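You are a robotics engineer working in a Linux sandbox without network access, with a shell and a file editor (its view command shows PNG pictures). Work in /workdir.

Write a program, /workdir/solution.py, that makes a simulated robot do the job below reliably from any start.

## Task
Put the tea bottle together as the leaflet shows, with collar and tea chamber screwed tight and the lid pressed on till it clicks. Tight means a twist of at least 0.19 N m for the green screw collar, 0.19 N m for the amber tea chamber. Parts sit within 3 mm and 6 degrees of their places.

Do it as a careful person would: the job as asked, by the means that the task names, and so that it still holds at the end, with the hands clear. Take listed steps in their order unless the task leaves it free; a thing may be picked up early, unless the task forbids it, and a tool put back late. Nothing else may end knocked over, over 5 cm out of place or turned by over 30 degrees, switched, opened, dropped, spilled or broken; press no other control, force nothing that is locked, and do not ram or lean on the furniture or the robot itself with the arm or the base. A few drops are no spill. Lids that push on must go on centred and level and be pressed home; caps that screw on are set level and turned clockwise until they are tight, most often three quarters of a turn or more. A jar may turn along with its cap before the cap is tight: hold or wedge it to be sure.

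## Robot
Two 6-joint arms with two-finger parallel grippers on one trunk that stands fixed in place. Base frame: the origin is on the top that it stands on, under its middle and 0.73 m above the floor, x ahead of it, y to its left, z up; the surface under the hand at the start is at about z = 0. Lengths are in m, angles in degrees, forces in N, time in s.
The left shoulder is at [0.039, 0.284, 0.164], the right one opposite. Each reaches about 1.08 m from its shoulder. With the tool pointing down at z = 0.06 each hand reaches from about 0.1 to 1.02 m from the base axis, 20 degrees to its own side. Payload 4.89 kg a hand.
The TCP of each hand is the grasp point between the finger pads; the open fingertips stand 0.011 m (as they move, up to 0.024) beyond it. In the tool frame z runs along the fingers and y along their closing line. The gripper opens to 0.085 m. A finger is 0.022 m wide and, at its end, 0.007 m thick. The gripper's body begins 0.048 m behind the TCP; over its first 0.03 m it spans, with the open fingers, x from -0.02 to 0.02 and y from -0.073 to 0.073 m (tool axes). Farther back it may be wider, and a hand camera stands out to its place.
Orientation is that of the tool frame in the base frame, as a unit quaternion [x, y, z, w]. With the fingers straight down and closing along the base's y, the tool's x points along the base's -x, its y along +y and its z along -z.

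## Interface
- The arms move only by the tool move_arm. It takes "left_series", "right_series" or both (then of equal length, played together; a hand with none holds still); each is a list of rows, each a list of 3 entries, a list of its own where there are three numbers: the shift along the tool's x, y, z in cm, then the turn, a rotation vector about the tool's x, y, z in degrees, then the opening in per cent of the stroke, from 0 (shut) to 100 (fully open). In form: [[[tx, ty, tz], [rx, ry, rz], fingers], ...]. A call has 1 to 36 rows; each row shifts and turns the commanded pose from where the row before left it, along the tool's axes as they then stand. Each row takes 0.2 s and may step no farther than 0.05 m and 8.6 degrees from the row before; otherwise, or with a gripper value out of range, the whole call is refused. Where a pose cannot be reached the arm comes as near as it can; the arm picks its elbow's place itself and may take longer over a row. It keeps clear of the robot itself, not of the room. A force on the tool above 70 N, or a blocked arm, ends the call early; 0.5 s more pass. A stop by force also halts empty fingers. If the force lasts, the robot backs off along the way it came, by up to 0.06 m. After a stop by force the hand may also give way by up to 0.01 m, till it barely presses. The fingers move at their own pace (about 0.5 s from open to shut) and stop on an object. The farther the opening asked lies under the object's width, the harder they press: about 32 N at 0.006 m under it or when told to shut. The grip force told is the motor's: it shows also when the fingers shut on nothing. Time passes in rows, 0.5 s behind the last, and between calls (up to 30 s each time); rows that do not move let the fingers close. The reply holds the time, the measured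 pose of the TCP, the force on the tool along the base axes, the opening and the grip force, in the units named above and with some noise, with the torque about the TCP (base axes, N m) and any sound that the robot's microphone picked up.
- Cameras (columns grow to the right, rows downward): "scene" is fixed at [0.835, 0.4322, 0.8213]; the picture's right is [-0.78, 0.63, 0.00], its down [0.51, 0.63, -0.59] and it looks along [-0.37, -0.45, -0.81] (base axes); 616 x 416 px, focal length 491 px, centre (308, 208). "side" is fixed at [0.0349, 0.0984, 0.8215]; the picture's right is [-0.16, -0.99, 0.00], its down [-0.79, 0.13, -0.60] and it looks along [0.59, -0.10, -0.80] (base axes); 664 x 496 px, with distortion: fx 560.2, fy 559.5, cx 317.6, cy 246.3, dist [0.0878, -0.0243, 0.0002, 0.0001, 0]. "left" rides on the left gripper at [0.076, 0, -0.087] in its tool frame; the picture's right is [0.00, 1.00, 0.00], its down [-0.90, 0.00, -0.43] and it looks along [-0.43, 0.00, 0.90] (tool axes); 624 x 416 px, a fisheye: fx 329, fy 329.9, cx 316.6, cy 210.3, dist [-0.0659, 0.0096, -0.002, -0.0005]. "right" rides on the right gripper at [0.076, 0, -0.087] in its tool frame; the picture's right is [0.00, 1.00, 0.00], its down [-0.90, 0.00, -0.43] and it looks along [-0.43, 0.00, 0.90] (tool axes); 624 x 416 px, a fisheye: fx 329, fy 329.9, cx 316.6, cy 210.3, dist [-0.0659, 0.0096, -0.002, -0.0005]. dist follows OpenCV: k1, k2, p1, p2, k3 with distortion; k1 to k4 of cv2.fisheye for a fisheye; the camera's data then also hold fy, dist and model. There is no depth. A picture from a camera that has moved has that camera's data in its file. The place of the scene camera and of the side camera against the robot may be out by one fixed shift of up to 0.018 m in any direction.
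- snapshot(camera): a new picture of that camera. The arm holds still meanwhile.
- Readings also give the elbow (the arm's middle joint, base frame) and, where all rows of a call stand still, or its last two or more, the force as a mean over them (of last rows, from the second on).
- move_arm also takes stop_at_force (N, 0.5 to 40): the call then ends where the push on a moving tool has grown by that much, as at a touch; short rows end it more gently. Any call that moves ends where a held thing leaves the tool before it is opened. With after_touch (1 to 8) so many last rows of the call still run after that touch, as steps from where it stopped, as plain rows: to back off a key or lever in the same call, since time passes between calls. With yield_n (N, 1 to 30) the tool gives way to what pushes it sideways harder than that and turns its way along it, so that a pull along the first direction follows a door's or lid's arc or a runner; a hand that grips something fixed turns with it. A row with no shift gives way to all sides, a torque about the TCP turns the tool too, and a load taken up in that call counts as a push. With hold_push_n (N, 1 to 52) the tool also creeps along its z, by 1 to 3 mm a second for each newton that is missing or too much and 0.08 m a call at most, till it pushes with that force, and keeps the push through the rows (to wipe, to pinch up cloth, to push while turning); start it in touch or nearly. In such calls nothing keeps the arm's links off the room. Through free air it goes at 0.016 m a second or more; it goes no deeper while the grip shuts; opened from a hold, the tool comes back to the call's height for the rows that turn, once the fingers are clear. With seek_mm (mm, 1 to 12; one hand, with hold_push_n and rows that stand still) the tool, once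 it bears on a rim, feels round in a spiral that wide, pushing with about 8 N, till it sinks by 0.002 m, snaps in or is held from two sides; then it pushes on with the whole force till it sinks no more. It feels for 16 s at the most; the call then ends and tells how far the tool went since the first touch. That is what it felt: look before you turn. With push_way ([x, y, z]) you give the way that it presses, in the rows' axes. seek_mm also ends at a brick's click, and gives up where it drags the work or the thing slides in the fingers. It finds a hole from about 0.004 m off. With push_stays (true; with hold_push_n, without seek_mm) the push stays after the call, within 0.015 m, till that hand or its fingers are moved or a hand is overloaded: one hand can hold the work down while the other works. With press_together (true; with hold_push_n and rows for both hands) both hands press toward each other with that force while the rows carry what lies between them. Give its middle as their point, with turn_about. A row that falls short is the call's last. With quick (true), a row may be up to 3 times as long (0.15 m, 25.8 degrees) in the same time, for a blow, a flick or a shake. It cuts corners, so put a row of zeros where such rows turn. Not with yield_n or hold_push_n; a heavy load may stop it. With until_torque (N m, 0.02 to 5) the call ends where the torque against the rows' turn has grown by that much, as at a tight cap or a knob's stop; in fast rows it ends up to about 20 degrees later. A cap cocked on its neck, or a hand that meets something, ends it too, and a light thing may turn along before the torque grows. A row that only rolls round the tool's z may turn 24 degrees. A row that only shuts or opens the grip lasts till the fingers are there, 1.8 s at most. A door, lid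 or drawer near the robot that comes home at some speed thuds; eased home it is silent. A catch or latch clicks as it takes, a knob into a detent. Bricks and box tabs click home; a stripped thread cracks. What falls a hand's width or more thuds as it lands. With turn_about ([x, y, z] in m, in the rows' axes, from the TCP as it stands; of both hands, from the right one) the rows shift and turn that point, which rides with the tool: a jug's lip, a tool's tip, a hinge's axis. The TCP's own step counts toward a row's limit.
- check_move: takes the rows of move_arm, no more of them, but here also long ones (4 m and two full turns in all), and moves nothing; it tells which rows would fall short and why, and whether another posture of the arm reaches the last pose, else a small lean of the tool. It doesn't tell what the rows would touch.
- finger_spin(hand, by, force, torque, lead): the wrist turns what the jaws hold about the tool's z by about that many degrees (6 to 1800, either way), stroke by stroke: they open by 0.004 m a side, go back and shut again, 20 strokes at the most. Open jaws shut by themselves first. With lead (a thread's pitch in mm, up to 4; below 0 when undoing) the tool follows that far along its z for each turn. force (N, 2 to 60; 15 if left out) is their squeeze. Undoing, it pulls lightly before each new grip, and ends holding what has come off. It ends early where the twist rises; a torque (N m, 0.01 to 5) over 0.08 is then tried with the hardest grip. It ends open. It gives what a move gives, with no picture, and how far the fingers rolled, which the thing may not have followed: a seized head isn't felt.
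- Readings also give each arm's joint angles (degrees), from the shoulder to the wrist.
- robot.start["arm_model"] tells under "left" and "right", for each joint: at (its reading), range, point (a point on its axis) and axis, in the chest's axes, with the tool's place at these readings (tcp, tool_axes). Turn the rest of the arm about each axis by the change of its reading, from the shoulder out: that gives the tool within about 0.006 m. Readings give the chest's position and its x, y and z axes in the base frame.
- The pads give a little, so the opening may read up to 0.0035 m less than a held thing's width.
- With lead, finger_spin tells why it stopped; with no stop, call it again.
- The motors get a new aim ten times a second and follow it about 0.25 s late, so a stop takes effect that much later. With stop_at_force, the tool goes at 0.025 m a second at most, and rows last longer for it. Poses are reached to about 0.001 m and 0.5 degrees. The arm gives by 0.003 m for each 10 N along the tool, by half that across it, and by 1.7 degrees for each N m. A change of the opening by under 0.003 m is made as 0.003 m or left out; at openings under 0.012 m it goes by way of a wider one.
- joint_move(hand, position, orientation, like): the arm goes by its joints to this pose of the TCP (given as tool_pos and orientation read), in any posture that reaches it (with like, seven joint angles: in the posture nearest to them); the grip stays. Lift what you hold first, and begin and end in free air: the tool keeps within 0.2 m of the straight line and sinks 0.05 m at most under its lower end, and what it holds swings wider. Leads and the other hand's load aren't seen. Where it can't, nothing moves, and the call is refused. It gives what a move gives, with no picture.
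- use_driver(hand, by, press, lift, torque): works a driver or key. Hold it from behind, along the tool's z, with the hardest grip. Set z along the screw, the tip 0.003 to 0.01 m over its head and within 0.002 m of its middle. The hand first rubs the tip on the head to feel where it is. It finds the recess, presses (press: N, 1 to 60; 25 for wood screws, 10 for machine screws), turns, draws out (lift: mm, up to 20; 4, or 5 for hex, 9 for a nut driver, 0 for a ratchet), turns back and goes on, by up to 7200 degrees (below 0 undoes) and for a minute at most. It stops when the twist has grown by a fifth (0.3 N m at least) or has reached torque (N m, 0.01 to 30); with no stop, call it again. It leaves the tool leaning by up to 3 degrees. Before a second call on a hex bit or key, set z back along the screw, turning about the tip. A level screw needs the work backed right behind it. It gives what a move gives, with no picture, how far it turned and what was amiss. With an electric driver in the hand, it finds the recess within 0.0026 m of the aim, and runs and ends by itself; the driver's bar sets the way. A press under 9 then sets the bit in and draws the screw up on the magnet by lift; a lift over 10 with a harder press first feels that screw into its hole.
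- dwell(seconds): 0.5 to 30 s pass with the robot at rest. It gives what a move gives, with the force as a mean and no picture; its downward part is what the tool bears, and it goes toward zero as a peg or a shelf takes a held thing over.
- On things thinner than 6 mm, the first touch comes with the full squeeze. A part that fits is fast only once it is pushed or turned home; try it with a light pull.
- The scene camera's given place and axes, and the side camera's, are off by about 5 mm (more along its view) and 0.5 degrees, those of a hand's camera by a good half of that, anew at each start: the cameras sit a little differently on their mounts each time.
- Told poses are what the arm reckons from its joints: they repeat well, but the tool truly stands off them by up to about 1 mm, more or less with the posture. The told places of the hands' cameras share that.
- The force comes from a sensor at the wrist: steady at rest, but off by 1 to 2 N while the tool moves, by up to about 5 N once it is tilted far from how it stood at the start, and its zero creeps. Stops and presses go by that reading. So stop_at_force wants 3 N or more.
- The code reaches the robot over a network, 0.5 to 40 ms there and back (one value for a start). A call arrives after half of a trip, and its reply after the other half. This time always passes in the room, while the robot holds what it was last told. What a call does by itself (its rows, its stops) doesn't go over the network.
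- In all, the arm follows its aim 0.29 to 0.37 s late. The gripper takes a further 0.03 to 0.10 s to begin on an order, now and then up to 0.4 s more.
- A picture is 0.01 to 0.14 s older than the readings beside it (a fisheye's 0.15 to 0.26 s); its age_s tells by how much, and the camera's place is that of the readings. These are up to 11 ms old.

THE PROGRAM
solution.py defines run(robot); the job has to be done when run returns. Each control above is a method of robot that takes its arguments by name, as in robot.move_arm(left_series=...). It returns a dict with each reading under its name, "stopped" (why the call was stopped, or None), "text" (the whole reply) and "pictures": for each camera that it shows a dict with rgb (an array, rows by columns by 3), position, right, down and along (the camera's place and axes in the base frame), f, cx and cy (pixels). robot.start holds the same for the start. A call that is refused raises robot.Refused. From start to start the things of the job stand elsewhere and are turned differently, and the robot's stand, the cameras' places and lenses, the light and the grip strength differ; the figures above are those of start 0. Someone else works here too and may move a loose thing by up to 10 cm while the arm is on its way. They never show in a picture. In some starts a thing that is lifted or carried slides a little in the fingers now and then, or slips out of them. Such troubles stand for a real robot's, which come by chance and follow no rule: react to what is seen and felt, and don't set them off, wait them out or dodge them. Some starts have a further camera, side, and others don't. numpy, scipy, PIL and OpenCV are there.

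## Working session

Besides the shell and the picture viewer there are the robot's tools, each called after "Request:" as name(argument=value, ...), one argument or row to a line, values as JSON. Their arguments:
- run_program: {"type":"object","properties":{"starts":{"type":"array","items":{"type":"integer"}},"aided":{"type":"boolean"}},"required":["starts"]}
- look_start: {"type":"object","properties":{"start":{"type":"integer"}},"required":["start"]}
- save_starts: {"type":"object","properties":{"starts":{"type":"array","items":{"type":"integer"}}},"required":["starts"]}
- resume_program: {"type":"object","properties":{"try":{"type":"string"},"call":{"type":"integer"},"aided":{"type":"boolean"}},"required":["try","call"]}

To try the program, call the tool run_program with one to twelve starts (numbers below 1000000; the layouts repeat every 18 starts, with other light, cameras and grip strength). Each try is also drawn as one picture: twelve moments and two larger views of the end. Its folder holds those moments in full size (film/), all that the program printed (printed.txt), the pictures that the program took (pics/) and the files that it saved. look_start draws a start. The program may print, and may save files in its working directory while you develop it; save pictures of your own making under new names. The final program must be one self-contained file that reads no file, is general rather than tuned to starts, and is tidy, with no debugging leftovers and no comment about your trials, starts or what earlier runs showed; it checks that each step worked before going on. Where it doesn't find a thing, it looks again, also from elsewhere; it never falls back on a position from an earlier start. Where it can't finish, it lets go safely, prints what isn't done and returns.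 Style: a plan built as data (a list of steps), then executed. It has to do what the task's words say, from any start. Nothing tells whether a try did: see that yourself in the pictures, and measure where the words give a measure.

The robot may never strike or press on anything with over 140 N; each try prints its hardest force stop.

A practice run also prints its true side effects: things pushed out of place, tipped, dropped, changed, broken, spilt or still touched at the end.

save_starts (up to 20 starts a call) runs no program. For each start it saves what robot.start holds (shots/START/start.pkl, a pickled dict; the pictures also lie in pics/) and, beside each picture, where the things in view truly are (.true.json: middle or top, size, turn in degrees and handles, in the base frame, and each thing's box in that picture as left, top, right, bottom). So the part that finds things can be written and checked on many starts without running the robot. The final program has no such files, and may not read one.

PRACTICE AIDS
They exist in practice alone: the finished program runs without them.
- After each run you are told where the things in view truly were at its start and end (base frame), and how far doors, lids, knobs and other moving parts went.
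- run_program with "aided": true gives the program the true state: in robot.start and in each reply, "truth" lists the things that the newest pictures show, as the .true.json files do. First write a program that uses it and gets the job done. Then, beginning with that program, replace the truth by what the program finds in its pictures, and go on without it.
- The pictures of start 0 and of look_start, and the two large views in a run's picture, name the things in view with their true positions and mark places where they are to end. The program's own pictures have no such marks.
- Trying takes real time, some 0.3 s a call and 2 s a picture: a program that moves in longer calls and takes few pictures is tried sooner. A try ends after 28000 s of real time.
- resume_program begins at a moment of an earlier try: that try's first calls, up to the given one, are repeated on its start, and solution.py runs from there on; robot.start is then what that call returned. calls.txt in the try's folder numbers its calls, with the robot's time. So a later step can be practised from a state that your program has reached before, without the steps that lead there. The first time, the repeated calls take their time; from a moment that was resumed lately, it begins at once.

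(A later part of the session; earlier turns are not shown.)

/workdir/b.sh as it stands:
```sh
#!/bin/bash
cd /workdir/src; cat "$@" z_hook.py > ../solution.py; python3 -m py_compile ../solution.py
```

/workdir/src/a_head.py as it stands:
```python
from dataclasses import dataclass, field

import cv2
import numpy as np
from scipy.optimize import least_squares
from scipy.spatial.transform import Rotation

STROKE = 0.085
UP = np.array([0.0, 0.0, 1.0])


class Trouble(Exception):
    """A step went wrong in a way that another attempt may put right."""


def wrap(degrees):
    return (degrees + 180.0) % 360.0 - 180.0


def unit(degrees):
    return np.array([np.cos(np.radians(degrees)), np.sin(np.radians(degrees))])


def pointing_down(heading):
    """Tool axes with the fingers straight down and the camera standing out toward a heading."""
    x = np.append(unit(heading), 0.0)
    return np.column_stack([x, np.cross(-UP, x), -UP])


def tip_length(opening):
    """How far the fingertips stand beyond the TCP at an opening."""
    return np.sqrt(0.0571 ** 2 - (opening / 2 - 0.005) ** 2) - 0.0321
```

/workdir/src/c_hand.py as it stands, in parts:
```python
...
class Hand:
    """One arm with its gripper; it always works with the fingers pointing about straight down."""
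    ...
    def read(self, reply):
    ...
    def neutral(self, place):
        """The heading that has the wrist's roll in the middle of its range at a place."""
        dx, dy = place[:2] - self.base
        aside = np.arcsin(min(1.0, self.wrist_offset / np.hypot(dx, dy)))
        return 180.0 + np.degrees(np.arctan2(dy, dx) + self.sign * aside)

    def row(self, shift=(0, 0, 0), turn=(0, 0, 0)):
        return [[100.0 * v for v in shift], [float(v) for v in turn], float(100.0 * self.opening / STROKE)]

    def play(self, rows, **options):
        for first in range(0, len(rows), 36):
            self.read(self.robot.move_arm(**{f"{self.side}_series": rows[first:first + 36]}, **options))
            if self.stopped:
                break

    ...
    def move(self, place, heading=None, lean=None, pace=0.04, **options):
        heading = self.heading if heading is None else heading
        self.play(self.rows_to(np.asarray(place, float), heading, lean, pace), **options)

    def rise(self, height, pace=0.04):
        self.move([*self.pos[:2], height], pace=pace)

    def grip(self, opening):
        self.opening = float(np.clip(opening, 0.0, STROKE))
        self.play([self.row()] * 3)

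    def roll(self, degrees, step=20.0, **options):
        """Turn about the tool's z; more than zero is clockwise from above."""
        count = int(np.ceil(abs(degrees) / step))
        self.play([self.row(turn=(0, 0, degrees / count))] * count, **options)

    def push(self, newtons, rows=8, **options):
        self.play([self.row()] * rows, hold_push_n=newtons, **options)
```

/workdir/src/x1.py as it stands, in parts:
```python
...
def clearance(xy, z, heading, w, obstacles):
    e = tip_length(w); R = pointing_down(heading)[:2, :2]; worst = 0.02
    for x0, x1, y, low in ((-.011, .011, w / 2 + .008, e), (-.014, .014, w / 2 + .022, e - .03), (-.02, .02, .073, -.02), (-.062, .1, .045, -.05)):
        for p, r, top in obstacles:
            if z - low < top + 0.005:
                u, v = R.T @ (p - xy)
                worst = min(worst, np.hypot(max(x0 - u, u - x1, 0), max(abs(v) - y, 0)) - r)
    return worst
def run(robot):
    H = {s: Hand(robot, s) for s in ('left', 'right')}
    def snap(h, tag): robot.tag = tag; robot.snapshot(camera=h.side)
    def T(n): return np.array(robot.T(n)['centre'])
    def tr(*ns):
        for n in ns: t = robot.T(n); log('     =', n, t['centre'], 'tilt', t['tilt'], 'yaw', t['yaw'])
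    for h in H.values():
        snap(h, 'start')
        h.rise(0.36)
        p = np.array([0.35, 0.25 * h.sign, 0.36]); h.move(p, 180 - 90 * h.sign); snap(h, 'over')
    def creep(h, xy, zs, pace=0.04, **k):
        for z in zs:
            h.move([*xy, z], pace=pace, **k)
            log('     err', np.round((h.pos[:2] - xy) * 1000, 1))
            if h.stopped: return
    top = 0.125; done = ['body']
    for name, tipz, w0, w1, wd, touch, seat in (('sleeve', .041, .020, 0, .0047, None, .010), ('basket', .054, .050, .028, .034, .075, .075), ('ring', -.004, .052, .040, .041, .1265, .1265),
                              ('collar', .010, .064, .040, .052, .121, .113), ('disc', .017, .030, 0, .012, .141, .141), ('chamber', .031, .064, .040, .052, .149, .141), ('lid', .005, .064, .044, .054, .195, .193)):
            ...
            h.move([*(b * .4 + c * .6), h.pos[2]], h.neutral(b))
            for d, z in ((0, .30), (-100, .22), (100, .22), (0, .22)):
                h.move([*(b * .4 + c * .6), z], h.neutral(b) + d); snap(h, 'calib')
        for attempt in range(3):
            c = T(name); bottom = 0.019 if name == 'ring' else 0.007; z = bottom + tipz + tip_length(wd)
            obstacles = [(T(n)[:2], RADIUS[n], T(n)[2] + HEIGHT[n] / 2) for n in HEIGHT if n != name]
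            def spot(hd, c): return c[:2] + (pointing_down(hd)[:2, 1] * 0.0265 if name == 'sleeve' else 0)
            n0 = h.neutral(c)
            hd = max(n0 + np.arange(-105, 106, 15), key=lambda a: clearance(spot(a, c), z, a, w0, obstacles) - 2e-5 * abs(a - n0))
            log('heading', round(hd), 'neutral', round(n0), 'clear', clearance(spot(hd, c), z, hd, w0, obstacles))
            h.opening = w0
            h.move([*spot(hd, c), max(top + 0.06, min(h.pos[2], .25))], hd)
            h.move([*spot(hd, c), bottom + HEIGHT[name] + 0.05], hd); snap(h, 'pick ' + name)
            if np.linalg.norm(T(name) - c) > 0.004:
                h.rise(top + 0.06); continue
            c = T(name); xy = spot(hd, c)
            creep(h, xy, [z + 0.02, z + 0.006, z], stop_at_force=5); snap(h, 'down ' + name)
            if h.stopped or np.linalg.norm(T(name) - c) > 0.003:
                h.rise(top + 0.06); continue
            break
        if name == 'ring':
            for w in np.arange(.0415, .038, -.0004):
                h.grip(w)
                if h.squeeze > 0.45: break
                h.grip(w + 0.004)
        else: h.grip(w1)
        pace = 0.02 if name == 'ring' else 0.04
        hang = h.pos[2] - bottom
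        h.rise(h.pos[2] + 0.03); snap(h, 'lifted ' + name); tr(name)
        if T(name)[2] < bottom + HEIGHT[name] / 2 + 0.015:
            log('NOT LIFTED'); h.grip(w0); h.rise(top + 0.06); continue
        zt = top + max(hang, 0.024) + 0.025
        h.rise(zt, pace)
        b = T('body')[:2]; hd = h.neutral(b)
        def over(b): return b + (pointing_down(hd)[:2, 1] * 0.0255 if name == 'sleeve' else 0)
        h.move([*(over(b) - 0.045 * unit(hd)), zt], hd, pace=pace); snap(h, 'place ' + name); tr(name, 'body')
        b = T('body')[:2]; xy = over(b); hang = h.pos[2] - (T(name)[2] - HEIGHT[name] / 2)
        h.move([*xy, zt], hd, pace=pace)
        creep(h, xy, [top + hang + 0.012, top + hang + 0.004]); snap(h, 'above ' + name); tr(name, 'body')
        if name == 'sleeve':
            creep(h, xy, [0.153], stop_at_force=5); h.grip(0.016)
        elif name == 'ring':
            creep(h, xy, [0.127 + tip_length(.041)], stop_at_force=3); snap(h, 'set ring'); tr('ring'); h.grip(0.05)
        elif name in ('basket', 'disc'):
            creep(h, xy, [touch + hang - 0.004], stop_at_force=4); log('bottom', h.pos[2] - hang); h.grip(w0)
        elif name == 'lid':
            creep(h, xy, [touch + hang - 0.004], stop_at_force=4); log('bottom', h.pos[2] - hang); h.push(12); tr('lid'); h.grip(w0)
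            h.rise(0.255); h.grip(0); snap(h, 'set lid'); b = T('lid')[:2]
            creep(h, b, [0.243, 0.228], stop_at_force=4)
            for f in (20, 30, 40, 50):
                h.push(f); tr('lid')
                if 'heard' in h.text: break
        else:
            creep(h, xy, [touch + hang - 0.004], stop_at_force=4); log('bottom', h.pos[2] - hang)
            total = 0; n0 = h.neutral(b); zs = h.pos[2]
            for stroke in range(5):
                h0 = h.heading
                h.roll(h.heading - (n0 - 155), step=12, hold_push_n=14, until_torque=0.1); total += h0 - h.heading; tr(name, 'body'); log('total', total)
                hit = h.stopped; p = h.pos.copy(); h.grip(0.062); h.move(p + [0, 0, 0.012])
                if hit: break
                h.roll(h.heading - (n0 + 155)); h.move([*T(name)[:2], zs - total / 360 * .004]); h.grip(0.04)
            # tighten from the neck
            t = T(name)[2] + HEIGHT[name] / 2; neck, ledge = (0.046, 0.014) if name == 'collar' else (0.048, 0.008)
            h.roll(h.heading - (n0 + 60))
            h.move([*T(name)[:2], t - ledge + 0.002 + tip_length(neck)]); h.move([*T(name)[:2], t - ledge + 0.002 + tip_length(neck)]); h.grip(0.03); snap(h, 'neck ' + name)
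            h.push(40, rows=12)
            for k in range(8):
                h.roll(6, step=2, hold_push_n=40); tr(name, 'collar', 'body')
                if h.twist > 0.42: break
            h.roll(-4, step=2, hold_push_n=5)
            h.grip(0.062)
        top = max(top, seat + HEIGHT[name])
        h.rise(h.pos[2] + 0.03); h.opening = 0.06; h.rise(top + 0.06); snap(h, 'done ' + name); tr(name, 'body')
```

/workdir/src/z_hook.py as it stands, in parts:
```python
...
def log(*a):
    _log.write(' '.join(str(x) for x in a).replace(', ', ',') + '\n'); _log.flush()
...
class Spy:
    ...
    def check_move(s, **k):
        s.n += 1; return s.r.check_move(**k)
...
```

```bash
cd /workdir; cat > lg.sh <<'E'
#!/bin/bash
# lg.sh run from-pattern to-pattern [cols]
sed -n "/$2/,/$3/p" /workdir/runs/$1/log.txt | grep -v 'snap ' | grep -v '     ~\|     err' | sed 's/ F\[/ [/; s/ tilt 0//; s/the torque grew by the amount asked/TORQUE/' | awk '/^     /{printf " %s", substr($0,6,200); next}{printf "\n%s",$0}' | cut -c1-${4:-200}
E
chmod +x lg.sh; ./lg.sh 016_start3 '^#196' 'cpu' 250; grep '#150' runs/016_start3/log.txt
```

```text
#196 t293 R n1 | 187.5 11.5 216.9 h296 l0.4 [-0.6,-0.7,-0.2] T-0.02 c62.0 w62.4 g0.0 
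#197 t294 R n3 | 187.4 11.5 217.0 h296 l0.4 [-0.8,-0.4,0.7] T-0.03 c30.0 w45.9 g32.1 
#199 t297 R n12 push=40| 187.4 12.3 214.7 h296 l0.2 [-3.4,-5.4,39.7] T-0.02 c30.0 w45.5 g33.2 
#200 t298 R n3 push=40| 187.2 12.0 214.5 h291 l0.1 [-3.4,-5.2,39.5] T0.19 c30.0 w45.5 g32.6  = chamber [0.187,0.012,0.171] yaw -56.0 = collar [0.187,0.012,0.134] yaw -99.0 = body [0.187,0.011,0.063] yaw -84.0
#201 t300 R n3 push=40| 187.4 12.5 214.5 h285 l0.3 [-3.2,-5.4,39.6] T0.26 c30.0 w45.5 g32.5  = chamber [0.187,0.012,0.171] yaw -62.0 = collar [0.187,0.012,0.134] yaw -101.0 = body [0.187,0.012,0.063] yaw -85.0
#202 t301 R n3 push=40| 187.6 12.8 214.4 h279 l0.4 [-5.5,-4.3,39.3] T0.19 c30.0 w45.5 g32.7  = chamber [0.188,0.013,0.171] yaw -68.0 = collar [0.187,0.013,0.134] yaw -102.0 = body [0.187,0.012,0.063] yaw -87.0
#203 t302 R n3 push=40| 187.3 13.5 214.3 h273 l0.3 [-5.9,-2.5,38.8] T0.19 c30.0 w45.5 g32.8  = chamber [0.187,0.013,0.171] yaw -74.0 = collar [0.187,0.013,0.134] yaw -104.0 = body [0.187,0.013,0.063] yaw -89.0
#204 t304 R n3 push=40| 187.6 14.2 214.3 h267 l0.5 [-3.9,0.5,40.7] T0.47 c30.0 w45.5 g33.3  = chamber [0.188,0.014,0.171] yaw -79.0 = collar [0.188,0.014,0.134] yaw -109.0 = body [0.187,0.014,0.062] yaw -94.0
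#205 t305 R n2 push=5| 186.9 13.2 214.6 h270 l0.3 [-2.9,1.7,9.3] T0.00 c30.0 w45.5 g32.2 
#206 t307 R n3 | 186.6 13.2 214.6 h270 l0.4 [-0.4,0.0,0.2] T-0.02 c62.0 w61.7 g0.1 
#207 t308 R n1 | 187.8 11.5 241.3 h270 l0.5 [-0.8,0.0,-0.6] T-0.02 c62.0 w61.7 g0.0 
#208 t308 R n1 | 187.4 11.3 260.6 h270 l0.3 [-0.3,0.0,-0.9] T-0.04 c60.0 w61.7 g0.1  = chamber [0.186,0.014,0.171] yaw -77.0 = body [0.186,0.014,0.063] yaw -91.0
===== lid
heading 197 neutral 197 clear 0.02
#210 t312 R n12 | 224.3 -228.6 261.2 h198 l0.1 [-0.6,0.4,-0.4] T-0.02 c64.0 w64.7 g0.0 
#211 t314 R n7 | 224.4 -229.3 73.5 h197 l0.4 [-0.1,-0.2,0.1] T-0.01 c64.0 w64.7 g0.1 
#213 t315 R n1 saf=5| 223.2 -229.1 52.7 h197 l0.3 [-0.2,-0.1,0.4] T0.00 c64.0 w64.7 g0.0 
#214 t316 R n1 saf=5| 224.5 -229.1 38.7 h197 l0.3 [0.1,-1.0,0.0] T-0.01 c64.0 w64.7 g0.0 
#215 t317 R n1 saf=5| 224.7 -229.1 32.4 h197 l0.3 [-0.1,-0.4,0.2] T0.00 c64.0 w64.7 g0.0 
#217 t319 R n3 | 224.8 -229.1 32.7 h197 l0.3 [0.1,0.5,0.9] T-0.01 c44.0 w54.1 g28.1 
#218 t320 R n1 | 223.9 -228.9 62.0 h197 l0.4 [-0.3,0.0,-0.7] T-0.05 c44.0 w54.1 g28.5  = lid [0.223,-0.229,0.044] tilt 1 yaw -89.0
#220 t322 R n7 | 224.2 -229.1 251.8 h197 l0.1 [0.1,-0.4,-0.8] T-0.05 c44.0 w54.1 g28.3 
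#221 t324 R n10 | 211.5 52.0 251.3 h236 l0.1 [0.0,-0.2,0.0] T-0.03 c44.0 w54.1 g27.9  = lid [0.211,0.051,0.233] yaw -50.0 = body [0.186,0.014,0.063] yaw -91.0
#223 t326 R n4 | 187.0 14.7 252.1 h237 l0.1 [-0.3,0.3,0.0] T-0.03 c44.0 w54.1 g28.9 
#224 t327 R n1 | 185.7 13.6 239.5 h237 l0.1 [-0.1,-0.8,-0.2] T-0.02 c44.0 w54.1 g28.2 
#225 t328 R n1 | 185.7 13.4 231.0 h237 l0.3 [0.9,0.0,0.3] T-0.02 c44.0 w54.1 g28.5  = lid [0.185,0.013,0.213] tilt 1 yaw -49.0 = body [0.186,0.014,0.063] yaw -91.0
#227 t329 R n1 saf=4| 186.5 14.4 220.5 h237 l0.3 [0.0,-0.1,1.5] T-0.02 c44.0 w54.1 g28.0 r1: TOUCH
bottom 0.19419999999999998
#228 t332 R n8 push=12| 186.5 14.5 220.2 h237 l0.4 [0.6,-0.4,10.4] T-0.03 c44.0 w54.1 g28.7  = lid [0.186,0.014,0.202] yaw -49.0
#229 t334 R n3 | 186.5 14.4 220.5 h237 l0.3 [0.5,-0.6,0.3] T-0.04 c64.0 w64.4 g0.0 
#230 t335 R n1 | 186.1 14.2 250.6 h237 l0.1 [0.0,-0.1,-0.6] T-0.05 c64.0 w64.4 g0.1 
#231 t337 R n3 | 186.1 14.2 250.4 h237 l0.3 [-0.1,-0.1,-0.5] T-0.04 c0.0 w0.0 g26.0 
#233 t338 R n1 saf=4| 186.0 14.3 243.2 h237 l0.3 [-0.5,0.1,0.1] T-0.03 c0.0 w0.0 g26.3 
#234 t339 R n1 saf=4| 185.9 14.6 234.2 h237 l0.4 [0.5,0.1,1.3] T-0.03 c0.0 w0.0 g25.8 r1: TOUCH
#235 t341 R n8 push=20| 186.4 14.5 232.8 h237 l0.4 [-1.6,-0.9,20.3] T-0.03 c0.0 w0.0 g22.5 heard: snap = lid [0.187,0.014,0.201] yaw -49.0
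#236 t342 R n1 | 186.3 14.1 254.8 h237 l0.2 [-0.6,-0.4,-0.4] T-0.04 c0.0 w0.0 g26.0 
#237 t343 R n1 | 185.4 14.5 269.5 h237 l0.4 [0.0,-0.3,-1.2] T-0.03 c60.0 w60.4 g0.0  = lid [0.186,0.014,0.201] yaw -49.0 = body [0.186,0.014,0.063] yaw -91.0
cpu 2
#150 t219 R n6 | 124.8 -231.4 140.4 h209 l0.1 F[-0.3,0.3,-0.3] T-0.02 c30.0 w30.4 g0.0 right hand out of reach,approached as far as the arm can: row 4 (row 4: the arm would meet the robot's body; short by 0.015 m and 0.0 degrees)
```

View /workdir/runs/016_start3/film.png

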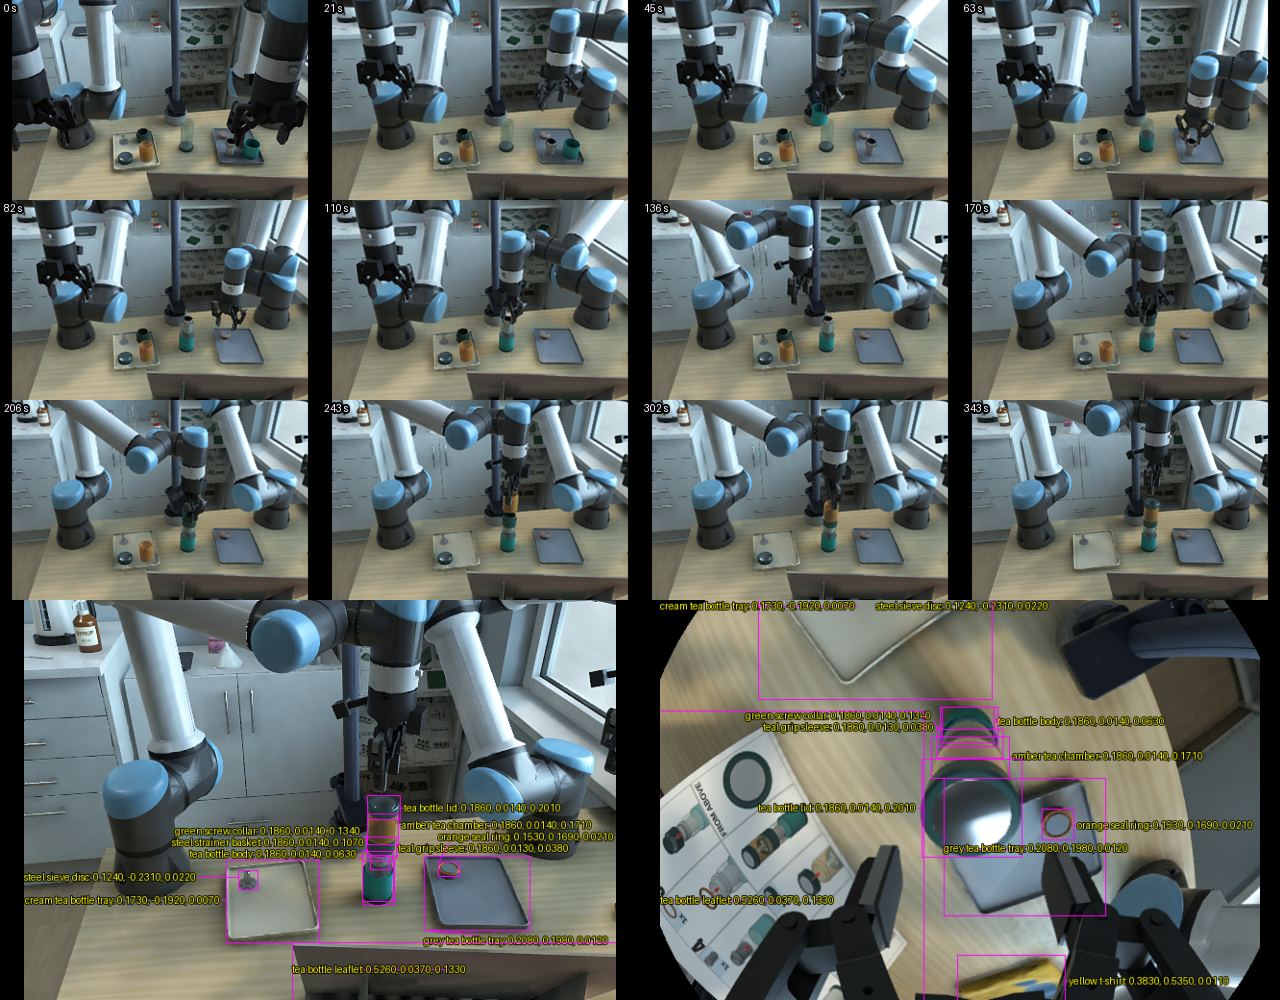

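```bash
cd /workdir/src && cat > x2.py <<'E'


def run(robot):
    h = Hand(robot, 'left')
    h.move([0.5, 0.1, 0.3], 150); h.move([0.5, 0.1, 0.28], 150)
    cmd = h.pos.copy(); R = pointing_down(150)
    out = []
    def step(d, n=1, tail=0, **k):
        d = np.array(d) / 1000; cmd[:] += d
        h.play([h.row(R.T @ d / n)] * n + [h.row()] * tail, **k)
        log('E', np.round(d * 1000, 2), n, tail, k or '', '->', np.round((h.pos - cmd) * 1000, 1))
    for k in range(3): step([0, 0, -10])
    step([0, 0, 0]); step([0, 0, 0], tail=8)
    for k in range(3): step([0, 0, -10], n=5)
    for k in range(3): step([0, 0, -10], n=5, tail=4)
    for k in range(2): step([0, 0, -10], n=1, stop_at_force=5)
    for k in range(2): step([0, 0, -10], n=10, stop_at_force=5)
    step([0, 0, 100], n=4)
    for k in range(6): step([0, 0.3, 0])
    for k in range(6): step([0, -0.3, 0])
    for k in range(6): step([0.3, 0, 0])
    for k in range(6): step([-0.3, 0, 0])
    for k in range(3): step([0, 1, 0]); step([0, -1, 0])
    for k in range(2): step([0, 3, 0], n=3); step([0, -3, 0], n=3)
    for k in range(2): step([3, 0, 0], n=3); step([-3, 0, 0], n=3)
    rep = robot.check_move(left_series=[h.row((0, 0, 0.1)), h.row((0, 0, 0.1)), h.row((0.9, 0, 0.))])
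    log({k: v for k, v in rep.items()})
    rep = robot.check_move(left_series=[h.row((0, 0, 0.1))])
    log({k: v for k, v in rep.items()})
E
../b.sh a_head.py c_hand.py x2.py
```

```text
(no output)
```

Request:
run_program(
  starts=[0],
  aided=true,
)

```text
start 0: the program ran to its end; ended at 67 s after 58 calls; force stops 0; side effects: none; picture: runs/017_start0/film.png
truly, at the start (base frame, m): tea bottle body middle [0.488, -0.027, 0.063], turned 101.0 degrees; teal grip sleeve middle [0.481, -0.234, 0.034], turned 92.0 degrees; steel strainer basket middle [0.478, -0.158, 0.038], turned 92.0 degrees; orange seal ring middle [0.578, -0.154, 0.021], turned 92.0 degrees; steel sieve disc middle [0.548, 0.235, 0.022], turned 94.0 degrees; green screw collar middle [0.553, 0.159, 0.028], turned 94.0 degrees; amber tea chamber middle [0.453, 0.152, 0.037], turned 94.0 degrees; tea bottle lid middle [0.448, 0.228, 0.015], turned 94.0 degrees; grey tea bottle tray middle [0.529, -0.194, 0.012], turned 92.0 degrees; cream tea bottle tray middle [0.5, 0.194, 0.007], turned 94.0 degrees
truly, at the end (base frame, m): tea bottle body middle [0.488, -0.027, 0.063], turned 101.0 degrees; teal grip sleeve middle [0.481, -0.234, 0.034], turned 92.0 degrees; steel strainer basket middle [0.478, -0.158, 0.038], turned 92.0 degrees; orange seal ring middle [0.578, -0.154, 0.021], turned 92.0 degrees; steel sieve disc middle [0.548, 0.235, 0.022], turned 94.0 degrees; green screw collar middle [0.553, 0.159, 0.028], turned 94.0 degrees; amber tea chamber middle [0.453, 0.152, 0.037], turned 94.0 degrees; tea bottle lid middle [0.448, 0.228, 0.015], turned 94.0 degrees; cream tea bottle tray middle [0.5, 0.194, 0.007], turned 94.0 degrees; grey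 tea bottle tray middle [0.529, -0.194, 0.012], turned 92.0 degrees; tea bottle leaflet middle [0.201, 0.077, 0.133], turned 92.0 degrees
```

```bash
cd /workdir; grep -v '^#' $(ls -d runs/* | tail -1)/log.txt | sed 's/^E //' | tr -s ' ' | cut -c1-700
```

```text
[ 0. 0. -10.] 1 0 -> [ 0. 0.2 -0.2]
[ 0. 0. -10.] 1 0 -> [ 0.3 -0.1 -0.1]
[ 0. 0. -10.] 1 0 -> [0. 0.1 0.2]
[0. 0. 0.] 1 0 -> [0. 0.1 0.1]
[0. 0. 0.] 1 8 -> [0. 0.1 0.1]
[ 0. 0. -10.] 5 0 -> [ 0.2 0. -0.2]
[ 0. 0. -10.] 5 0 -> [ 0.1 -0.2 0.2]
[ 0. 0. -10.] 5 0 -> [ 0.1 -0.1 -0.1]
[ 0. 0. -10.] 5 4 -> [-0.1 -0.2 -0.2]
[ 0. 0. -10.] 5 4 -> [ 0.3 -0.2 0.3]
[ 0. 0. -10.] 5 4 -> [ 0.1 -0.2 -0.2]
[ 0. 0. -10.] 1 0 {'stop_at_force': 5} -> [ 0.3 -0.3 0.1]
[ 0. 0. -10.] 1 0 {'stop_at_force': 5} -> [ 0. -0.3 0.4]
[ 0. 0. -10.] 10 0 {'stop_at_force': 5} -> [ 0.3 -0.1 0. ]
[ 0. 0. -10.] 10 0 {'stop_at_force': 5} -> [ 0.3 -0.3 -0.2]
[ 0. 0. 100.] 4 0 -> [ 0.2 -0.5 0.4]
[0. 0.3 0. ] 1 0 -> [ 0.2 -0.8 0.1]
[0. 0.3 0. ] 1 0 -> [ 0.2 -1.1 0.1]
[0. 0.3 0. ] 1 0 -> [ 1.1 -0.4 0. ]
[0. 0.3 0. ] 1 0 -> [ 1. -0.8 0. ]
[0. 0.3 0. ] 1 0 -> [ 0.1 -0.4 0.1]
[0. 0.3 0. ] 1 0 -> [ 0. -0.8 0.1]
[ 0. -0.3 0. ] 1 0 -> [ 0.1 -0.5 0.1]
[ 0. -0.3 0. ] 1 0 -> [ 0. -0.2 0.1]
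[ 0. -0.3 0. ] 1 0 -> [0. 0.1 0.1]
[ 0. -0.3 0. ] 1 0 -> [ 0.1 -0.7 0. ]
[ 0. -0.3 0. ] 1 0 -> [ 0.3 -0.3 -0.1]
[ 0. -0.3 0. ] 1 0 -> [ 0.3 0. -0.1]
[0.3 0. 0. ] 1 0 -> [-0.1 0. -0.1]
[0.3 0. 0. ] 1 0 -> [ 0.4 -0.7 0.1]
[0.3 0. 0. ] 1 0 -> [ 0.1 -0.6 0.1]
[0.3 0. 0. ] 1 0 -> [-0.2 -0.7 0.1]
[0.3 0. 0. ] 1 0 -> [-0.5 -0.7 0.1]
[0.3 0. 0. ] 1 0 -> [ 0.1 -1.6 -0.1]
[-0.3 0. 0. ] 1 0 -> [ 0.4 -1.6 0. ]
[-0.3 0. 0. ] 1 0 -> [ 0.1 -0.9 0. ]
[-0.3 0. 0. ] 1 0 -> [ 0.3 -0.9 0. ]
[-0.3 0. 0. ] 1 0 -> [ 0.6 -0.9 0. ]
[-0.3 0. 0. ] 1 0 -> [ 0.9 -0.9 0. ]
[-0.3 0. 0. ] 1 0 -> [ 0.5 0. -0.3]
[0. 1. 0.] 1 0 -> [ 0.5 -1. -0.4]
[ 0. -1. 0.] 1 0 -> [ 0.5 -0.1 -0.3]
[0. 1. 0.] 1 0 -> [ 0.5 -1.1 -0.4]
[ 0. -1. 0.] 1 0 -> [ 0.5 -0.1 -0.3]
[0. 1. 0.] 1 0 -> [ 0.5 -1.1 -0.3]
[ 0. -1. 0.] 1 0 -> [ 0.5 -0.1 -0.4]
[0. 3. 0.] 3 0 -> [ 0.2 -0.7 -0.2]
[ 0. -3. 0.] 3 0 -> [ 0.3 -0.1 -0.1]
[0. 3. 0.] 3 0 -> [ 0.3 -0.7 -0.3]
[ 0. -3. 0.] 3 0 -> [ 0.4 -0.2 -0.2]
[3. 0. 0.] 3 0 -> [ 0.2 -0.5 -0.4]
[-3. 0. 0.] 3 0 -> [ 0.4 -0.4 -0.4]
[3. 0. 0.] 3 0 -> [-0.1 -0.1 -0.4]
[-3. 0. 0.] 3 0 -> [ 0.4 -0.8 -0.4]
{'stopped': None,'text': "left hand would fall short: row 3 (row 3: the arm would meet the robot's body; short by 0.58 m and 0.0 degrees; no clear posture reaches the last pose from here; it does with the tool turned by [14.0,4.0,0.0] degrees about the base axes)",'left hand would fall short': "row 3 (row 3: the arm would meet the robot's body; short by 0.58 m and 0.0 degrees; no clear posture reaches the last pose from here; it does with the tool turned by [14.0,4.0,0.0] degrees about the base axes)",'truth': [{'name': 'tea bottle body','centre': [0.488,-0.027,0.063],'size': [0.056,0.056,0.125],'yaw': 101.0,'tilt': 0,'foot_top_z': [0.0,0.125]},{'name': 'teal grip sleeve','centre': [0.481,-0
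{'stopped': None,'text': 'every row is in reach','every row is in reach': '','truth': [{'name': 'tea bottle body','centre': [0.488,-0.027,0.063],'size': [0.056,0.056,0.125],'yaw': 101.0,'tilt': 0,'foot_top_z': [0.0,0.125]},{'name': 'teal grip sleeve','centre': [0.481,-0.234,0.034],'size': [0.056,0.056,0.055],'yaw': 92.0,'tilt': 0,'foot_top_z': [0.007,0.062]},{'name': 'steel strainer basket','centre': [0.478,-0.158,0.038],'size': [0.041,0.041,0.063],'yaw': 92.0,'tilt': 0,'foot_top_z': [0.007,0.07]},{'name': 'orange seal ring','centre': [0.578,-0.154,0.021],'size': [0.042,0.042,0.004],'yaw': 92.0,'tilt': 0,'foot_top_z': [0.019,0.023]},{'name': 'steel sieve disc','centre': [0.548,0.235,0.022],'
cpu 0
```

```bash
cd /workdir/src && python3 - <<'E'
s=open('c_hand.py').read()
s=s.replace('''    def grip(self, opening):''','''    def sink(self, height, force, pace=0.005):
        """Go straight down to a height, stopping at a touch; tells whether it touched."""
        drop = self.pos[2] - height
        count = max(1, int(np.ceil(abs(drop) / pace)))
        self.play([self.row(self.rot.T @ -UP * drop / count)] * count, stop_at_force=force)
        return bool(self.stopped)

    def settle(self, xy, tolerance=0.0003):
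        """Bring the TCP exactly over a place. The joints stick on tiny moves, so each try takes a run-up."""
        for _ in range(6):
            miss = np.append(xy - self.pos[:2], 0.0)
            if np.linalg.norm(miss) < tolerance:
                return
            run_up = np.append(0.002 * unit(self.neutral(self.pos) + 90), 0.004)
            self.play([self.row(self.rot.T @ run_up), self.row(), self.row(self.rot.T @ (0.85 * miss - run_up))])

    def reaches(self, places, heading):
        """Whether the hand can go through these places, turning to the heading on the way to the first."""
        rows, pos, rot, turn = [], self.pos, self.rot, self.heading - heading
        for place in places:
            rows.append(self.row(rot.T @ (place - pos), (0, 0, turn)))
            pos, rot, turn = np.asarray(place), pointing_down(heading), 0.0
        return "short" not in self.robot.check_move(**{f"{self.side}_series": rows})["text"]

    def grip(self, opening):''')
open('c_hand.py','w').write(s)
s=open('x1.py').read()
s=s.replace('''        for z in zs:
            h.move([*xy, z], pace=pace, **k)
            log('     err', np.round((h.pos[:2] - xy) * 1000, 1))
            if h.stopped: return
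''','''        if k: h.sink(zs[-1], k['stop_at_force'])
        else: h.move([*xy, zs[-1]]); h.settle(xy)
        log('     err', np.round((h.pos[:2] - xy) * 1000, 1))
''')
s=s.replace('''            hd = max(n0 + np.arange(-105, 106, 15), key=lambda a: clearance(spot(a, c), z, a, w0, obstacles) - 2e-5 * abs(a - n0))
''','''            for hd in sorted(n0 + np.arange(-135, 136, 15), key=lambda a: -clearance(spot(a, c), z, a, w0, obstacles) + 2e-5 * abs(a - n0)):
                if h.reaches([[*spot(hd, c), .22], [*spot(hd, c), z]], hd): break
                log('unreachable', hd)
''')
s=s.replace("creep(h, xy, [z + 0.02, z + 0.006, z], stop_at_force=5); snap","h.settle(xy); creep(h, xy, [z], stop_at_force=5); snap")
s=s.replace("creep(h, b, [0.243, 0.228], stop_at_force=4)","h.settle(b); creep(h, b, [0.243, 0.228], stop_at_force=4)")
s=s.replace('''            h.push(40, rows=12)
            for k in range(8):
                h.roll(6, step=2, hold_push_n=40); tr(name, 'collar', 'body')
                if h.twist > 0.42: break
            h.roll(-4, step=2, hold_push_n=5)
''','''            h.push(36, rows=10); tr(name, 'collar', 'body')
            h.roll(60, step=2, hold_push_n=36, until_torque=0.4); tr(name, 'collar', 'body')
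''')
s=s.replace("            log('NOT LIFTED'); h.grip(w0); h.rise(top + 0.06); continue\n        zt","            log('NOT LIFTED'); h.grip(w0); h.rise(top + 0.06); snap(h, 'miss ' + name); continue\n        zt")
s=s.replace("        b = T('body')[:2]; xy = over(b); hang","        if T(name)[2] < 0.1:\n            log('LOST'); h.grip(0.06); continue\n        b = T('body')[:2]; xy = over(b); hang")
s=s.replace("h.rise(0.36)\n        p = np.array([0.35, 0.25 * h.sign, 0.36]); h.move(p, 180 - 90 * h.sign); snap(h, 'over')","h.rise(0.34)\n        p = np.array([0.35, 0.25 * h.sign, 0.34]); h.move(p, 180 - 90 * h.sign); snap(h, 'over')")
open('x1.py','w').write(s)
E
../b.sh a_head.py c_hand.py x1.py
```

```text
(no output)
```

Request:
run_program(
  starts=[100,101,102,103,104,105,106,107],
  aided=true,
)

```text
start 100: the program ran to its end; ended at 390 s after 264 calls; force stops 0; side effects: none; picture: runs/018_start100/film.png
truly, at the start (base frame, m): tea bottle body middle [0.484, -0.052, 0.063], turned 90.0 degrees; teal grip sleeve middle [0.43, -0.288, 0.034], turned 90.0 degrees; steel strainer basket middle [0.43, -0.212, 0.038], turned 90.0 degrees; orange seal ring middle [0.53, -0.212, 0.021], turned 90.0 degrees; steel sieve disc middle [0.509, 0.173, 0.022], turned 87.0 degrees; green screw collar middle [0.505, 0.097, 0.028], turned 87.0 degrees; amber tea chamber middle [0.405, 0.102, 0.037], turned 87.0 degrees; tea bottle lid middle [0.409, 0.178, 0.015], turned 87.0 degrees; cream tea bottle tray middle [0.457, 0.138, 0.007], turned 87.0 degrees; grey tea bottle tray middle [0.48, -0.25, 0.012], turned 90.0 degrees
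truly, at the end (base frame, m): tea bottle body middle [0.489, -0.05, 0.063], turned 78.0 degrees; teal grip sleeve middle [0.489, -0.05, 0.038], turned 146.0 degrees; steel strainer basket middle [0.49, -0.05, 0.107], turned 93.0 degrees; orange seal ring middle [0.53, -0.212, 0.021], turned 89.0 degrees; steel sieve disc middle [0.489, -0.05, 0.156], turned 65.0 degrees; green screw collar middle [0.489, -0.05, 0.134], turned 76.0 degrees; amber tea chamber middle [0.489, -0.05, 0.171], turned 77.0 degrees; tea bottle lid middle [0.489, -0.05, 0.201], turned 70.0 degrees; cream tea bottle tray middle [0.457, 0.138, 0.007], turned 87.0 degrees; grey tea bottle tray middle [0.48, -0.25, 0.012], turned 90.0 degrees; tea bottle leaflet middle [0.183, -0.038, 0.133], turned 90.0 degrees; yellow t-shirt middle [0.267, -0.585, 0.011], its own corners (two of the hem, then the upper outer ends) [[0.157, -0.613, 0.013], [0.158, -0.537, 0.008], [0.237, -0.519, 0.009], [0.238, -0.648, 0.011]], the middle of its top edge [0.156, -0.59, 0.009], 28% lying open

start 101: the program ran to its end; ended at 348 s after 264 calls; force stops 0; side effects: none; picture: runs/018_start101/film.png
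truly, at the start (base frame, m): tea bottle body middle [0.212, -0.038, 0.063], turned -61.0 degrees; teal grip sleeve middle [0.226, 0.237, 0.034], turned -93.0 degrees; steel strainer basket middle [0.223, 0.161, 0.038], turned -93.0 degrees; orange seal ring middle [0.123, 0.166, 0.021], turned -93.0 degrees; steel sieve disc middle [0.133, -0.22, 0.022], turned -95.0 degrees; green screw collar middle [0.14, -0.144, 0.028], turned -95.0 degrees; amber tea chamber middle [0.239, -0.153, 0.037], turned -95.0 degrees; tea bottle lid middle [0.233, -0.229, 0.015], turned -95.0 degrees; tea bottle leaflet middle [0.509, -0.043, 0.133], turned -74.0 degrees
truly, at the end (base frame, m): tea bottle body middle [0.212, -0.031, 0.063], turned -79.0 degrees; teal grip sleeve middle [0.211, -0.031, 0.038], turned -152.0 degrees; steel strainer basket middle [0.212, -0.031, 0.107], turned -135.0 degrees; orange seal ring middle [0.121, 0.164, 0.021], turned -90.0 degrees; steel sieve disc middle [0.133, -0.22, 0.022], turned -95.0 degrees; green screw collar middle [0.212, -0.031, 0.134], turned -95.0 degrees; amber tea chamber middle [0.212, -0.031, 0.171], turned -100.0 degrees; tea bottle lid middle [0.212, -0.031, 0.201], turned -62.0 degrees; cream tea bottle tray middle [0.186, -0.186, 0.007], turned -95.0 degrees; tea bottle leaflet middle [0.509, -0.043, 0.133], turned -74.0 degrees; grey tea bottle tray middle [0.174, 0.202, 0.012], turned -93.0 degrees; yellow t-shirt middle [0.383, 0.535, 0.011], its own corners (two of the hem, then the upper outer ends) [[0.493, 0.563, 0.013], [0.492, 0.487, 0.008], [0.413, 0.469, 0.009], [0.412, 0.598, 0.011]], the middle of its top edge [0.495, 0.54, 0.009], 28% lying open

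start 102: the program ran to its end; ended at 386 s after 271 calls; force stops 0; side effects: none; picture: runs/018_start102/film.png
truly, at the start (base frame, m): tea bottle body middle [0.469, -0.066, 0.063], turned 68.0 degrees; teal grip sleeve middle [0.405, -0.278, 0.034], turned 85.0 degrees; steel strainer basket middle [0.411, -0.202, 0.038], turned 85.0 degrees; orange seal ring middle [0.511, -0.21, 0.021], turned 85.0 degrees; steel sieve disc middle [0.53, 0.188, 0.022], turned 90.0 degrees; green screw collar middle [0.53, 0.112, 0.028], turned 90.0 degrees; amber tea chamber middle [0.43, 0.112, 0.037], turned 90.0 degrees; tea bottle lid middle [0.43, 0.188, 0.015], turned 90.0 degrees; cream tea bottle tray middle [0.48, 0.15, 0.007], turned 90.0 degrees; grey tea bottle tray middle [0.458, -0.244, 0.012], turned 85.0 degrees; tea bottle leaflet middle [0.194, 0.035, 0.133], turned 95.0 degrees
truly, at the end (base frame, m): tea bottle body middle [0.477, -0.066, 0.063], turned 37.0 degrees; teal grip sleeve middle [0.478, -0.066, 0.038], turned 42.0 degrees; steel strainer basket middle [0.477, -0.066, 0.107], turned 65.0 degrees; orange seal ring middle [0.511, -0.21, 0.021], turned 85.0 degrees; steel sieve disc middle [0.477, -0.066, 0.156], turned 47.0 degrees; green screw collar middle [0.477, -0.066, 0.134], turned 60.0 degrees; amber tea chamber middle [0.477, -0.066, 0.171], turned 60.0 degrees; tea bottle lid middle [0.477, -0.066, 0.201], turned 79.0 degrees; grey tea bottle tray middle [0.458, -0.244, 0.012], turned 85.0 degrees; cream tea bottle tray middle [0.48, 0.15, 0.007], turned 90.0 degrees; tea bottle leaflet middle [0.194, 0.036, 0.133], turned 94.0 degrees; yellow t-shirt middle [0.267, -0.585, 0.011], its own corners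 (two of the hem, then the upper outer ends) [[0.157, -0.613, 0.013], [0.158, -0.537, 0.008], [0.237, -0.519, 0.009], [0.238, -0.648, 0.011]], the middle of its top edge [0.155, -0.59, 0.009], 28% lying open

start 103: the program ran to its end; ended at 384 s after 280 calls; force stops 0; side effects: none; picture: runs/018_start103/film.png
truly, at the start (base frame, m): tea bottle body middle [0.513, 0.026, 0.063], turned 56.0 degrees; teal grip sleeve middle [0.48, -0.238, 0.034], turned 90.0 degrees; steel strainer basket middle [0.48, -0.162, 0.038], turned 90.0 degrees; orange seal ring middle [0.58, -0.162, 0.021], turned 90.0 degrees; steel sieve disc middle [0.57, 0.223, 0.022], turned 85.0 degrees; green screw collar middle [0.563, 0.147, 0.028], turned 85.0 degrees; amber tea chamber middle [0.463, 0.157, 0.037], turned 85.0 degrees; tea bottle lid middle [0.47, 0.233, 0.015], turned 85.0 degrees; cream tea bottle tray middle [0.516, 0.19, 0.007], turned 85.0 degrees; grey tea bottle tray middle [0.53, -0.2, 0.012], turned 90.0 degrees
truly, at the end (base frame, m): tea bottle body middle [0.519, 0.026, 0.063], turned 42.0 degrees; teal grip sleeve middle [0.519, 0.026, 0.038], turned 119.0 degrees; steel strainer basket middle [0.519, 0.025, 0.107], turned 94.0 degrees; orange seal ring middle [0.58, -0.162, 0.021], turned 90.0 degrees; steel sieve disc middle [0.519, 0.025, 0.156], turned 59.0 degrees; green screw collar middle [0.519, 0.026, 0.134], turned 88.0 degrees; amber tea chamber middle [0.519, 0.026, 0.171], turned 62.0 degrees; tea bottle lid middle [0.519, 0.026, 0.201], turned 68.0 degrees; cream tea bottle tray middle [0.516, 0.19, 0.007], turned 85.0 degrees; grey tea bottle tray middle [0.53, -0.2, 0.012], turned 90.0 degrees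; yellow t-shirt middle [0.317, -0.535, 0.011], its own corners (two of the hem, then the upper outer ends) [[0.207, -0.563, 0.013], [0.208, -0.487, 0.008], [0.287, -0.469, 0.009], [0.288, -0.598, 0.011]], the middle of its top edge [0.205, -0.54, 0.009], 28% lying open; tea bottle leaflet middle [0.188, -0.029, 0.133], turned 86.0 degrees

start 104: the program ran to its end; ended at 326 s after 240 calls; force stops 0; side effects: none; picture: runs/018_start104/film.png
truly, at the start (base frame, m): tea bottle body middle [0.492, 0.008, 0.063], turned 119.0 degrees; teal grip sleeve middle [0.476, -0.229, 0.034], turned 89.0 degrees; steel strainer basket middle [0.477, -0.153, 0.038], turned 89.0 degrees; orange seal ring middle [0.577, -0.155, 0.021], turned 89.0 degrees; steel sieve disc middle [0.58, 0.238, 0.022], turned 90.0 degrees; green screw collar middle [0.58, 0.162, 0.028], turned 90.0 degrees; amber tea chamber middle [0.48, 0.162, 0.037], turned 90.0 degrees; tea bottle lid middle [0.48, 0.238, 0.015], turned 90.0 degrees; cream tea bottle tray middle [0.53, 0.2, 0.007], turned 90.0 degrees; grey tea bottle tray middle [0.526, -0.192, 0.012], turned 89.0 degrees
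truly, at the end (base frame, m): tea bottle body middle [0.494, 0.008, 0.063], turned 116.0 degrees; teal grip sleeve middle [0.495, 0.008, 0.038], turned 78.0 degrees; steel strainer basket middle [0.494, 0.008, 0.107], turned 102.0 degrees; orange seal ring middle [0.577, -0.156, 0.021], turned 89.0 degrees; steel sieve disc middle [0.494, 0.008, 0.156], turned 64.0 degrees; green screw collar middle [0.494, 0.008, 0.134], turned 99.0 degrees; amber tea chamber middle [0.552, 0.139, 0.037], turned 177.0 degrees; tea bottle lid middle [0.495, 0.008, 0.171], turned 68.0 degrees; tea bottle leaflet middle [0.225, 0.006, 0.133], turned 100.0 degrees; cream tea bottle tray middle [0.53, 0.2, 0.007], turned 90.0 degrees; grey tea bottle tray middle [0.526, -0.192, 0.012], turned 89.0 degrees; yellow t-shirt middle [0.317, -0.535, 0.011], its own corners (two of the hem, then the upper outer ends) [[0.207, -0.563, 0.013], [0.208, -0.487, 0.008], [0.287, -0.469, 0.009], [0.288, -0.598, 0.011]], the middle of its top edge [0.205, -0.54, 0.009], 28% lying open

start 105: the program ran to its end; ended at 363 s after 254 calls; force stops 0; side effects: none; picture: runs/018_start105/film.png
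truly, at the start (base frame, m): tea bottle body middle [0.505, -0.035, 0.063], turned 67.0 degrees; teal grip sleeve middle [0.451, -0.235, 0.034], turned 85.0 degrees; steel strainer basket middle [0.458, -0.159, 0.038], turned 85.0 degrees; orange seal ring middle [0.558, -0.168, 0.021], turned 85.0 degrees; steel sieve disc middle [0.549, 0.245, 0.022], turned 97.0 degrees; green screw collar middle [0.558, 0.17, 0.028], turned 97.0 degrees; amber tea chamber middle [0.459, 0.158, 0.037], turned 97.0 degrees; tea bottle lid middle [0.45, 0.233, 0.015], turned 97.0 degrees; cream tea bottle tray middle [0.504, 0.201, 0.007], turned 97.0 degrees; grey tea bottle tray middle [0.505, -0.202, 0.012], turned 85.0 degrees
truly, at the end (base frame, m): tea bottle body middle [0.509, -0.038, 0.063], turned 54.0 degrees; teal grip sleeve middle [0.509, -0.037, 0.038], turned 82.0 degrees; steel strainer basket middle [0.509, -0.038, 0.107], turned 83.0 degrees; orange seal ring middle [0.557, -0.168, 0.021], turned 86.0 degrees; steel sieve disc middle [0.549, 0.24, 0.022], turned 94.0 degrees; green screw collar middle [0.509, -0.038, 0.134], turned 79.0 degrees; amber tea chamber middle [0.509, -0.038, 0.171], turned 78.0 degrees; tea bottle lid middle [0.509, -0.038, 0.201], turned 72.0 degrees; grey tea bottle tray middle [0.505, -0.202, 0.012], turned 85.0 degrees; tea bottle leaflet middle [0.219, 0.065, 0.133], turned 83.0 degrees; cream tea bottle tray middle [0.504, 0.201, 0.007], turned 97.0 degrees; yellow t-shirt middle [0.317, -0.535, 0.011], its own corners (two of the hem, then the upper outer ends) [[0.207, -0.563, 0.013], [0.208, -0.487, 0.008], [0.287, -0.469, 0.009], [0.288, -0.598, 0.011]], the middle of its top edge [0.205, -0.54, 0.009], 28% lying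 open

start 106: the program ran to its end; ended at 351 s after 270 calls; force stops 0; side effects: none; picture: runs/018_start106/film.png
truly, at the start (base frame, m): tea bottle body middle [0.171, 0.011, 0.063], turned -76.0 degrees; teal grip sleeve middle [0.257, 0.22, 0.034], turned -98.0 degrees; steel strainer basket middle [0.246, 0.145, 0.038], turned -98.0 degrees; orange seal ring middle [0.147, 0.159, 0.021], turned -98.0 degrees; steel sieve disc middle [0.129, -0.23, 0.022], turned -92.0 degrees; green screw collar middle [0.132, -0.154, 0.028], turned -92.0 degrees; amber tea chamber middle [0.232, -0.158, 0.037], turned -92.0 degrees; tea bottle lid middle [0.228, -0.234, 0.015], turned -92.0 degrees; tea bottle leaflet middle [0.479, -0.049, 0.133], turned -106.0 degrees
truly, at the end (base frame, m): tea bottle body middle [0.169, 0.012, 0.063], turned -74.0 degrees; teal grip sleeve middle [0.169, 0.012, 0.038], turned -135.0 degrees; steel strainer basket middle [0.169, 0.012, 0.107], turned -134.0 degrees; orange seal ring middle [0.147, 0.159, 0.021], turned -98.0 degrees; steel sieve disc middle [0.129, -0.23, 0.022], turned -92.0 degrees; green screw collar middle [0.169, 0.012, 0.134], turned -75.0 degrees; amber tea chamber middle [0.169, 0.012, 0.171], turned -72.0 degrees; tea bottle lid middle [0.169, 0.012, 0.201], turned -50.0 degrees; grey tea bottle tray middle [0.202, 0.19, 0.012], turned -98.0 degrees; cream tea bottle tray middle [0.18, -0.194, 0.007], turned -92.0 degrees; tea bottle leaflet middle [0.479, -0.049, 0.133], turned -106.0 degrees; yellow t-shirt middle [0.383, 0.535, 0.011], its own corners (two of the hem, then the upper outer ends) [[0.493, 0.563, 0.013], [0.492, 0.487, 0.008], [0.413, 0.469, 0.009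], [0.413, 0.598, 0.011]], the middle of its top edge [0.495, 0.54, 0.009], 28% lying open

start 107: the program ran to its end; ended at 345 s after 254 calls; force stops 0; side effects: none; picture: runs/018_start107/film.png
truly, at the start (base frame, m): tea bottle body middle [0.19, 0.036, 0.063], turned -59.0 degrees; teal grip sleeve middle [0.22, 0.238, 0.034], turned -90.0 degrees; steel strainer basket middle [0.22, 0.162, 0.038], turned -90.0 degrees; orange seal ring middle [0.12, 0.162, 0.021], turned -90.0 degrees; steel sieve disc middle [0.15, -0.239, 0.022], turned -81.0 degrees; green screw collar middle [0.137, -0.165, 0.028], turned -81.0 degrees; amber tea chamber middle [0.236, -0.148, 0.037], turned -81.0 degrees; tea bottle lid middle [0.248, -0.223, 0.015], turned -81.0 degrees; tea bottle leaflet middle [0.474, 0.119, 0.133], turned -76.0 degrees; cream tea bottle tray middle [0.193, -0.194, 0.007], turned -81.0 degrees
truly, at the end (base frame, m): tea bottle body middle [0.19, 0.042, 0.063], turned -82.0 degrees; teal grip sleeve middle [0.19, 0.041, 0.038], turned -150.0 degrees; steel strainer basket middle [0.19, 0.041, 0.107], turned -133.0 degrees; orange seal ring middle [0.121, 0.162, 0.021], turned -91.0 degrees; steel sieve disc middle [0.15, -0.239, 0.022], turned -81.0 degrees; green screw collar middle [0.19, 0.042, 0.134], turned -103.0 degrees; amber tea chamber middle [0.19, 0.042, 0.171], turned -65.0 degrees; tea bottle lid middle [0.235, -0.178, 0.015], turned 116.0 degrees; grey tea bottle tray middle [0.17, 0.2, 0.012], turned -90.0 degrees; tea bottle leaflet middle [0.474, 0.119, 0.133], turned -76.0 degrees; cream tea bottle tray middle [0.193, -0.194, 0.007], turned -81.0 degrees; yellow t-shirt middle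 [0.383, 0.535, 0.011], its own corners (two of the hem, then the upper outer ends) [[0.493, 0.563, 0.013], [0.492, 0.487, 0.008], [0.413, 0.469, 0.009], [0.412, 0.598, 0.011]], the middle of its top edge [0.495, 0.54, 0.009], 28% lying open
```

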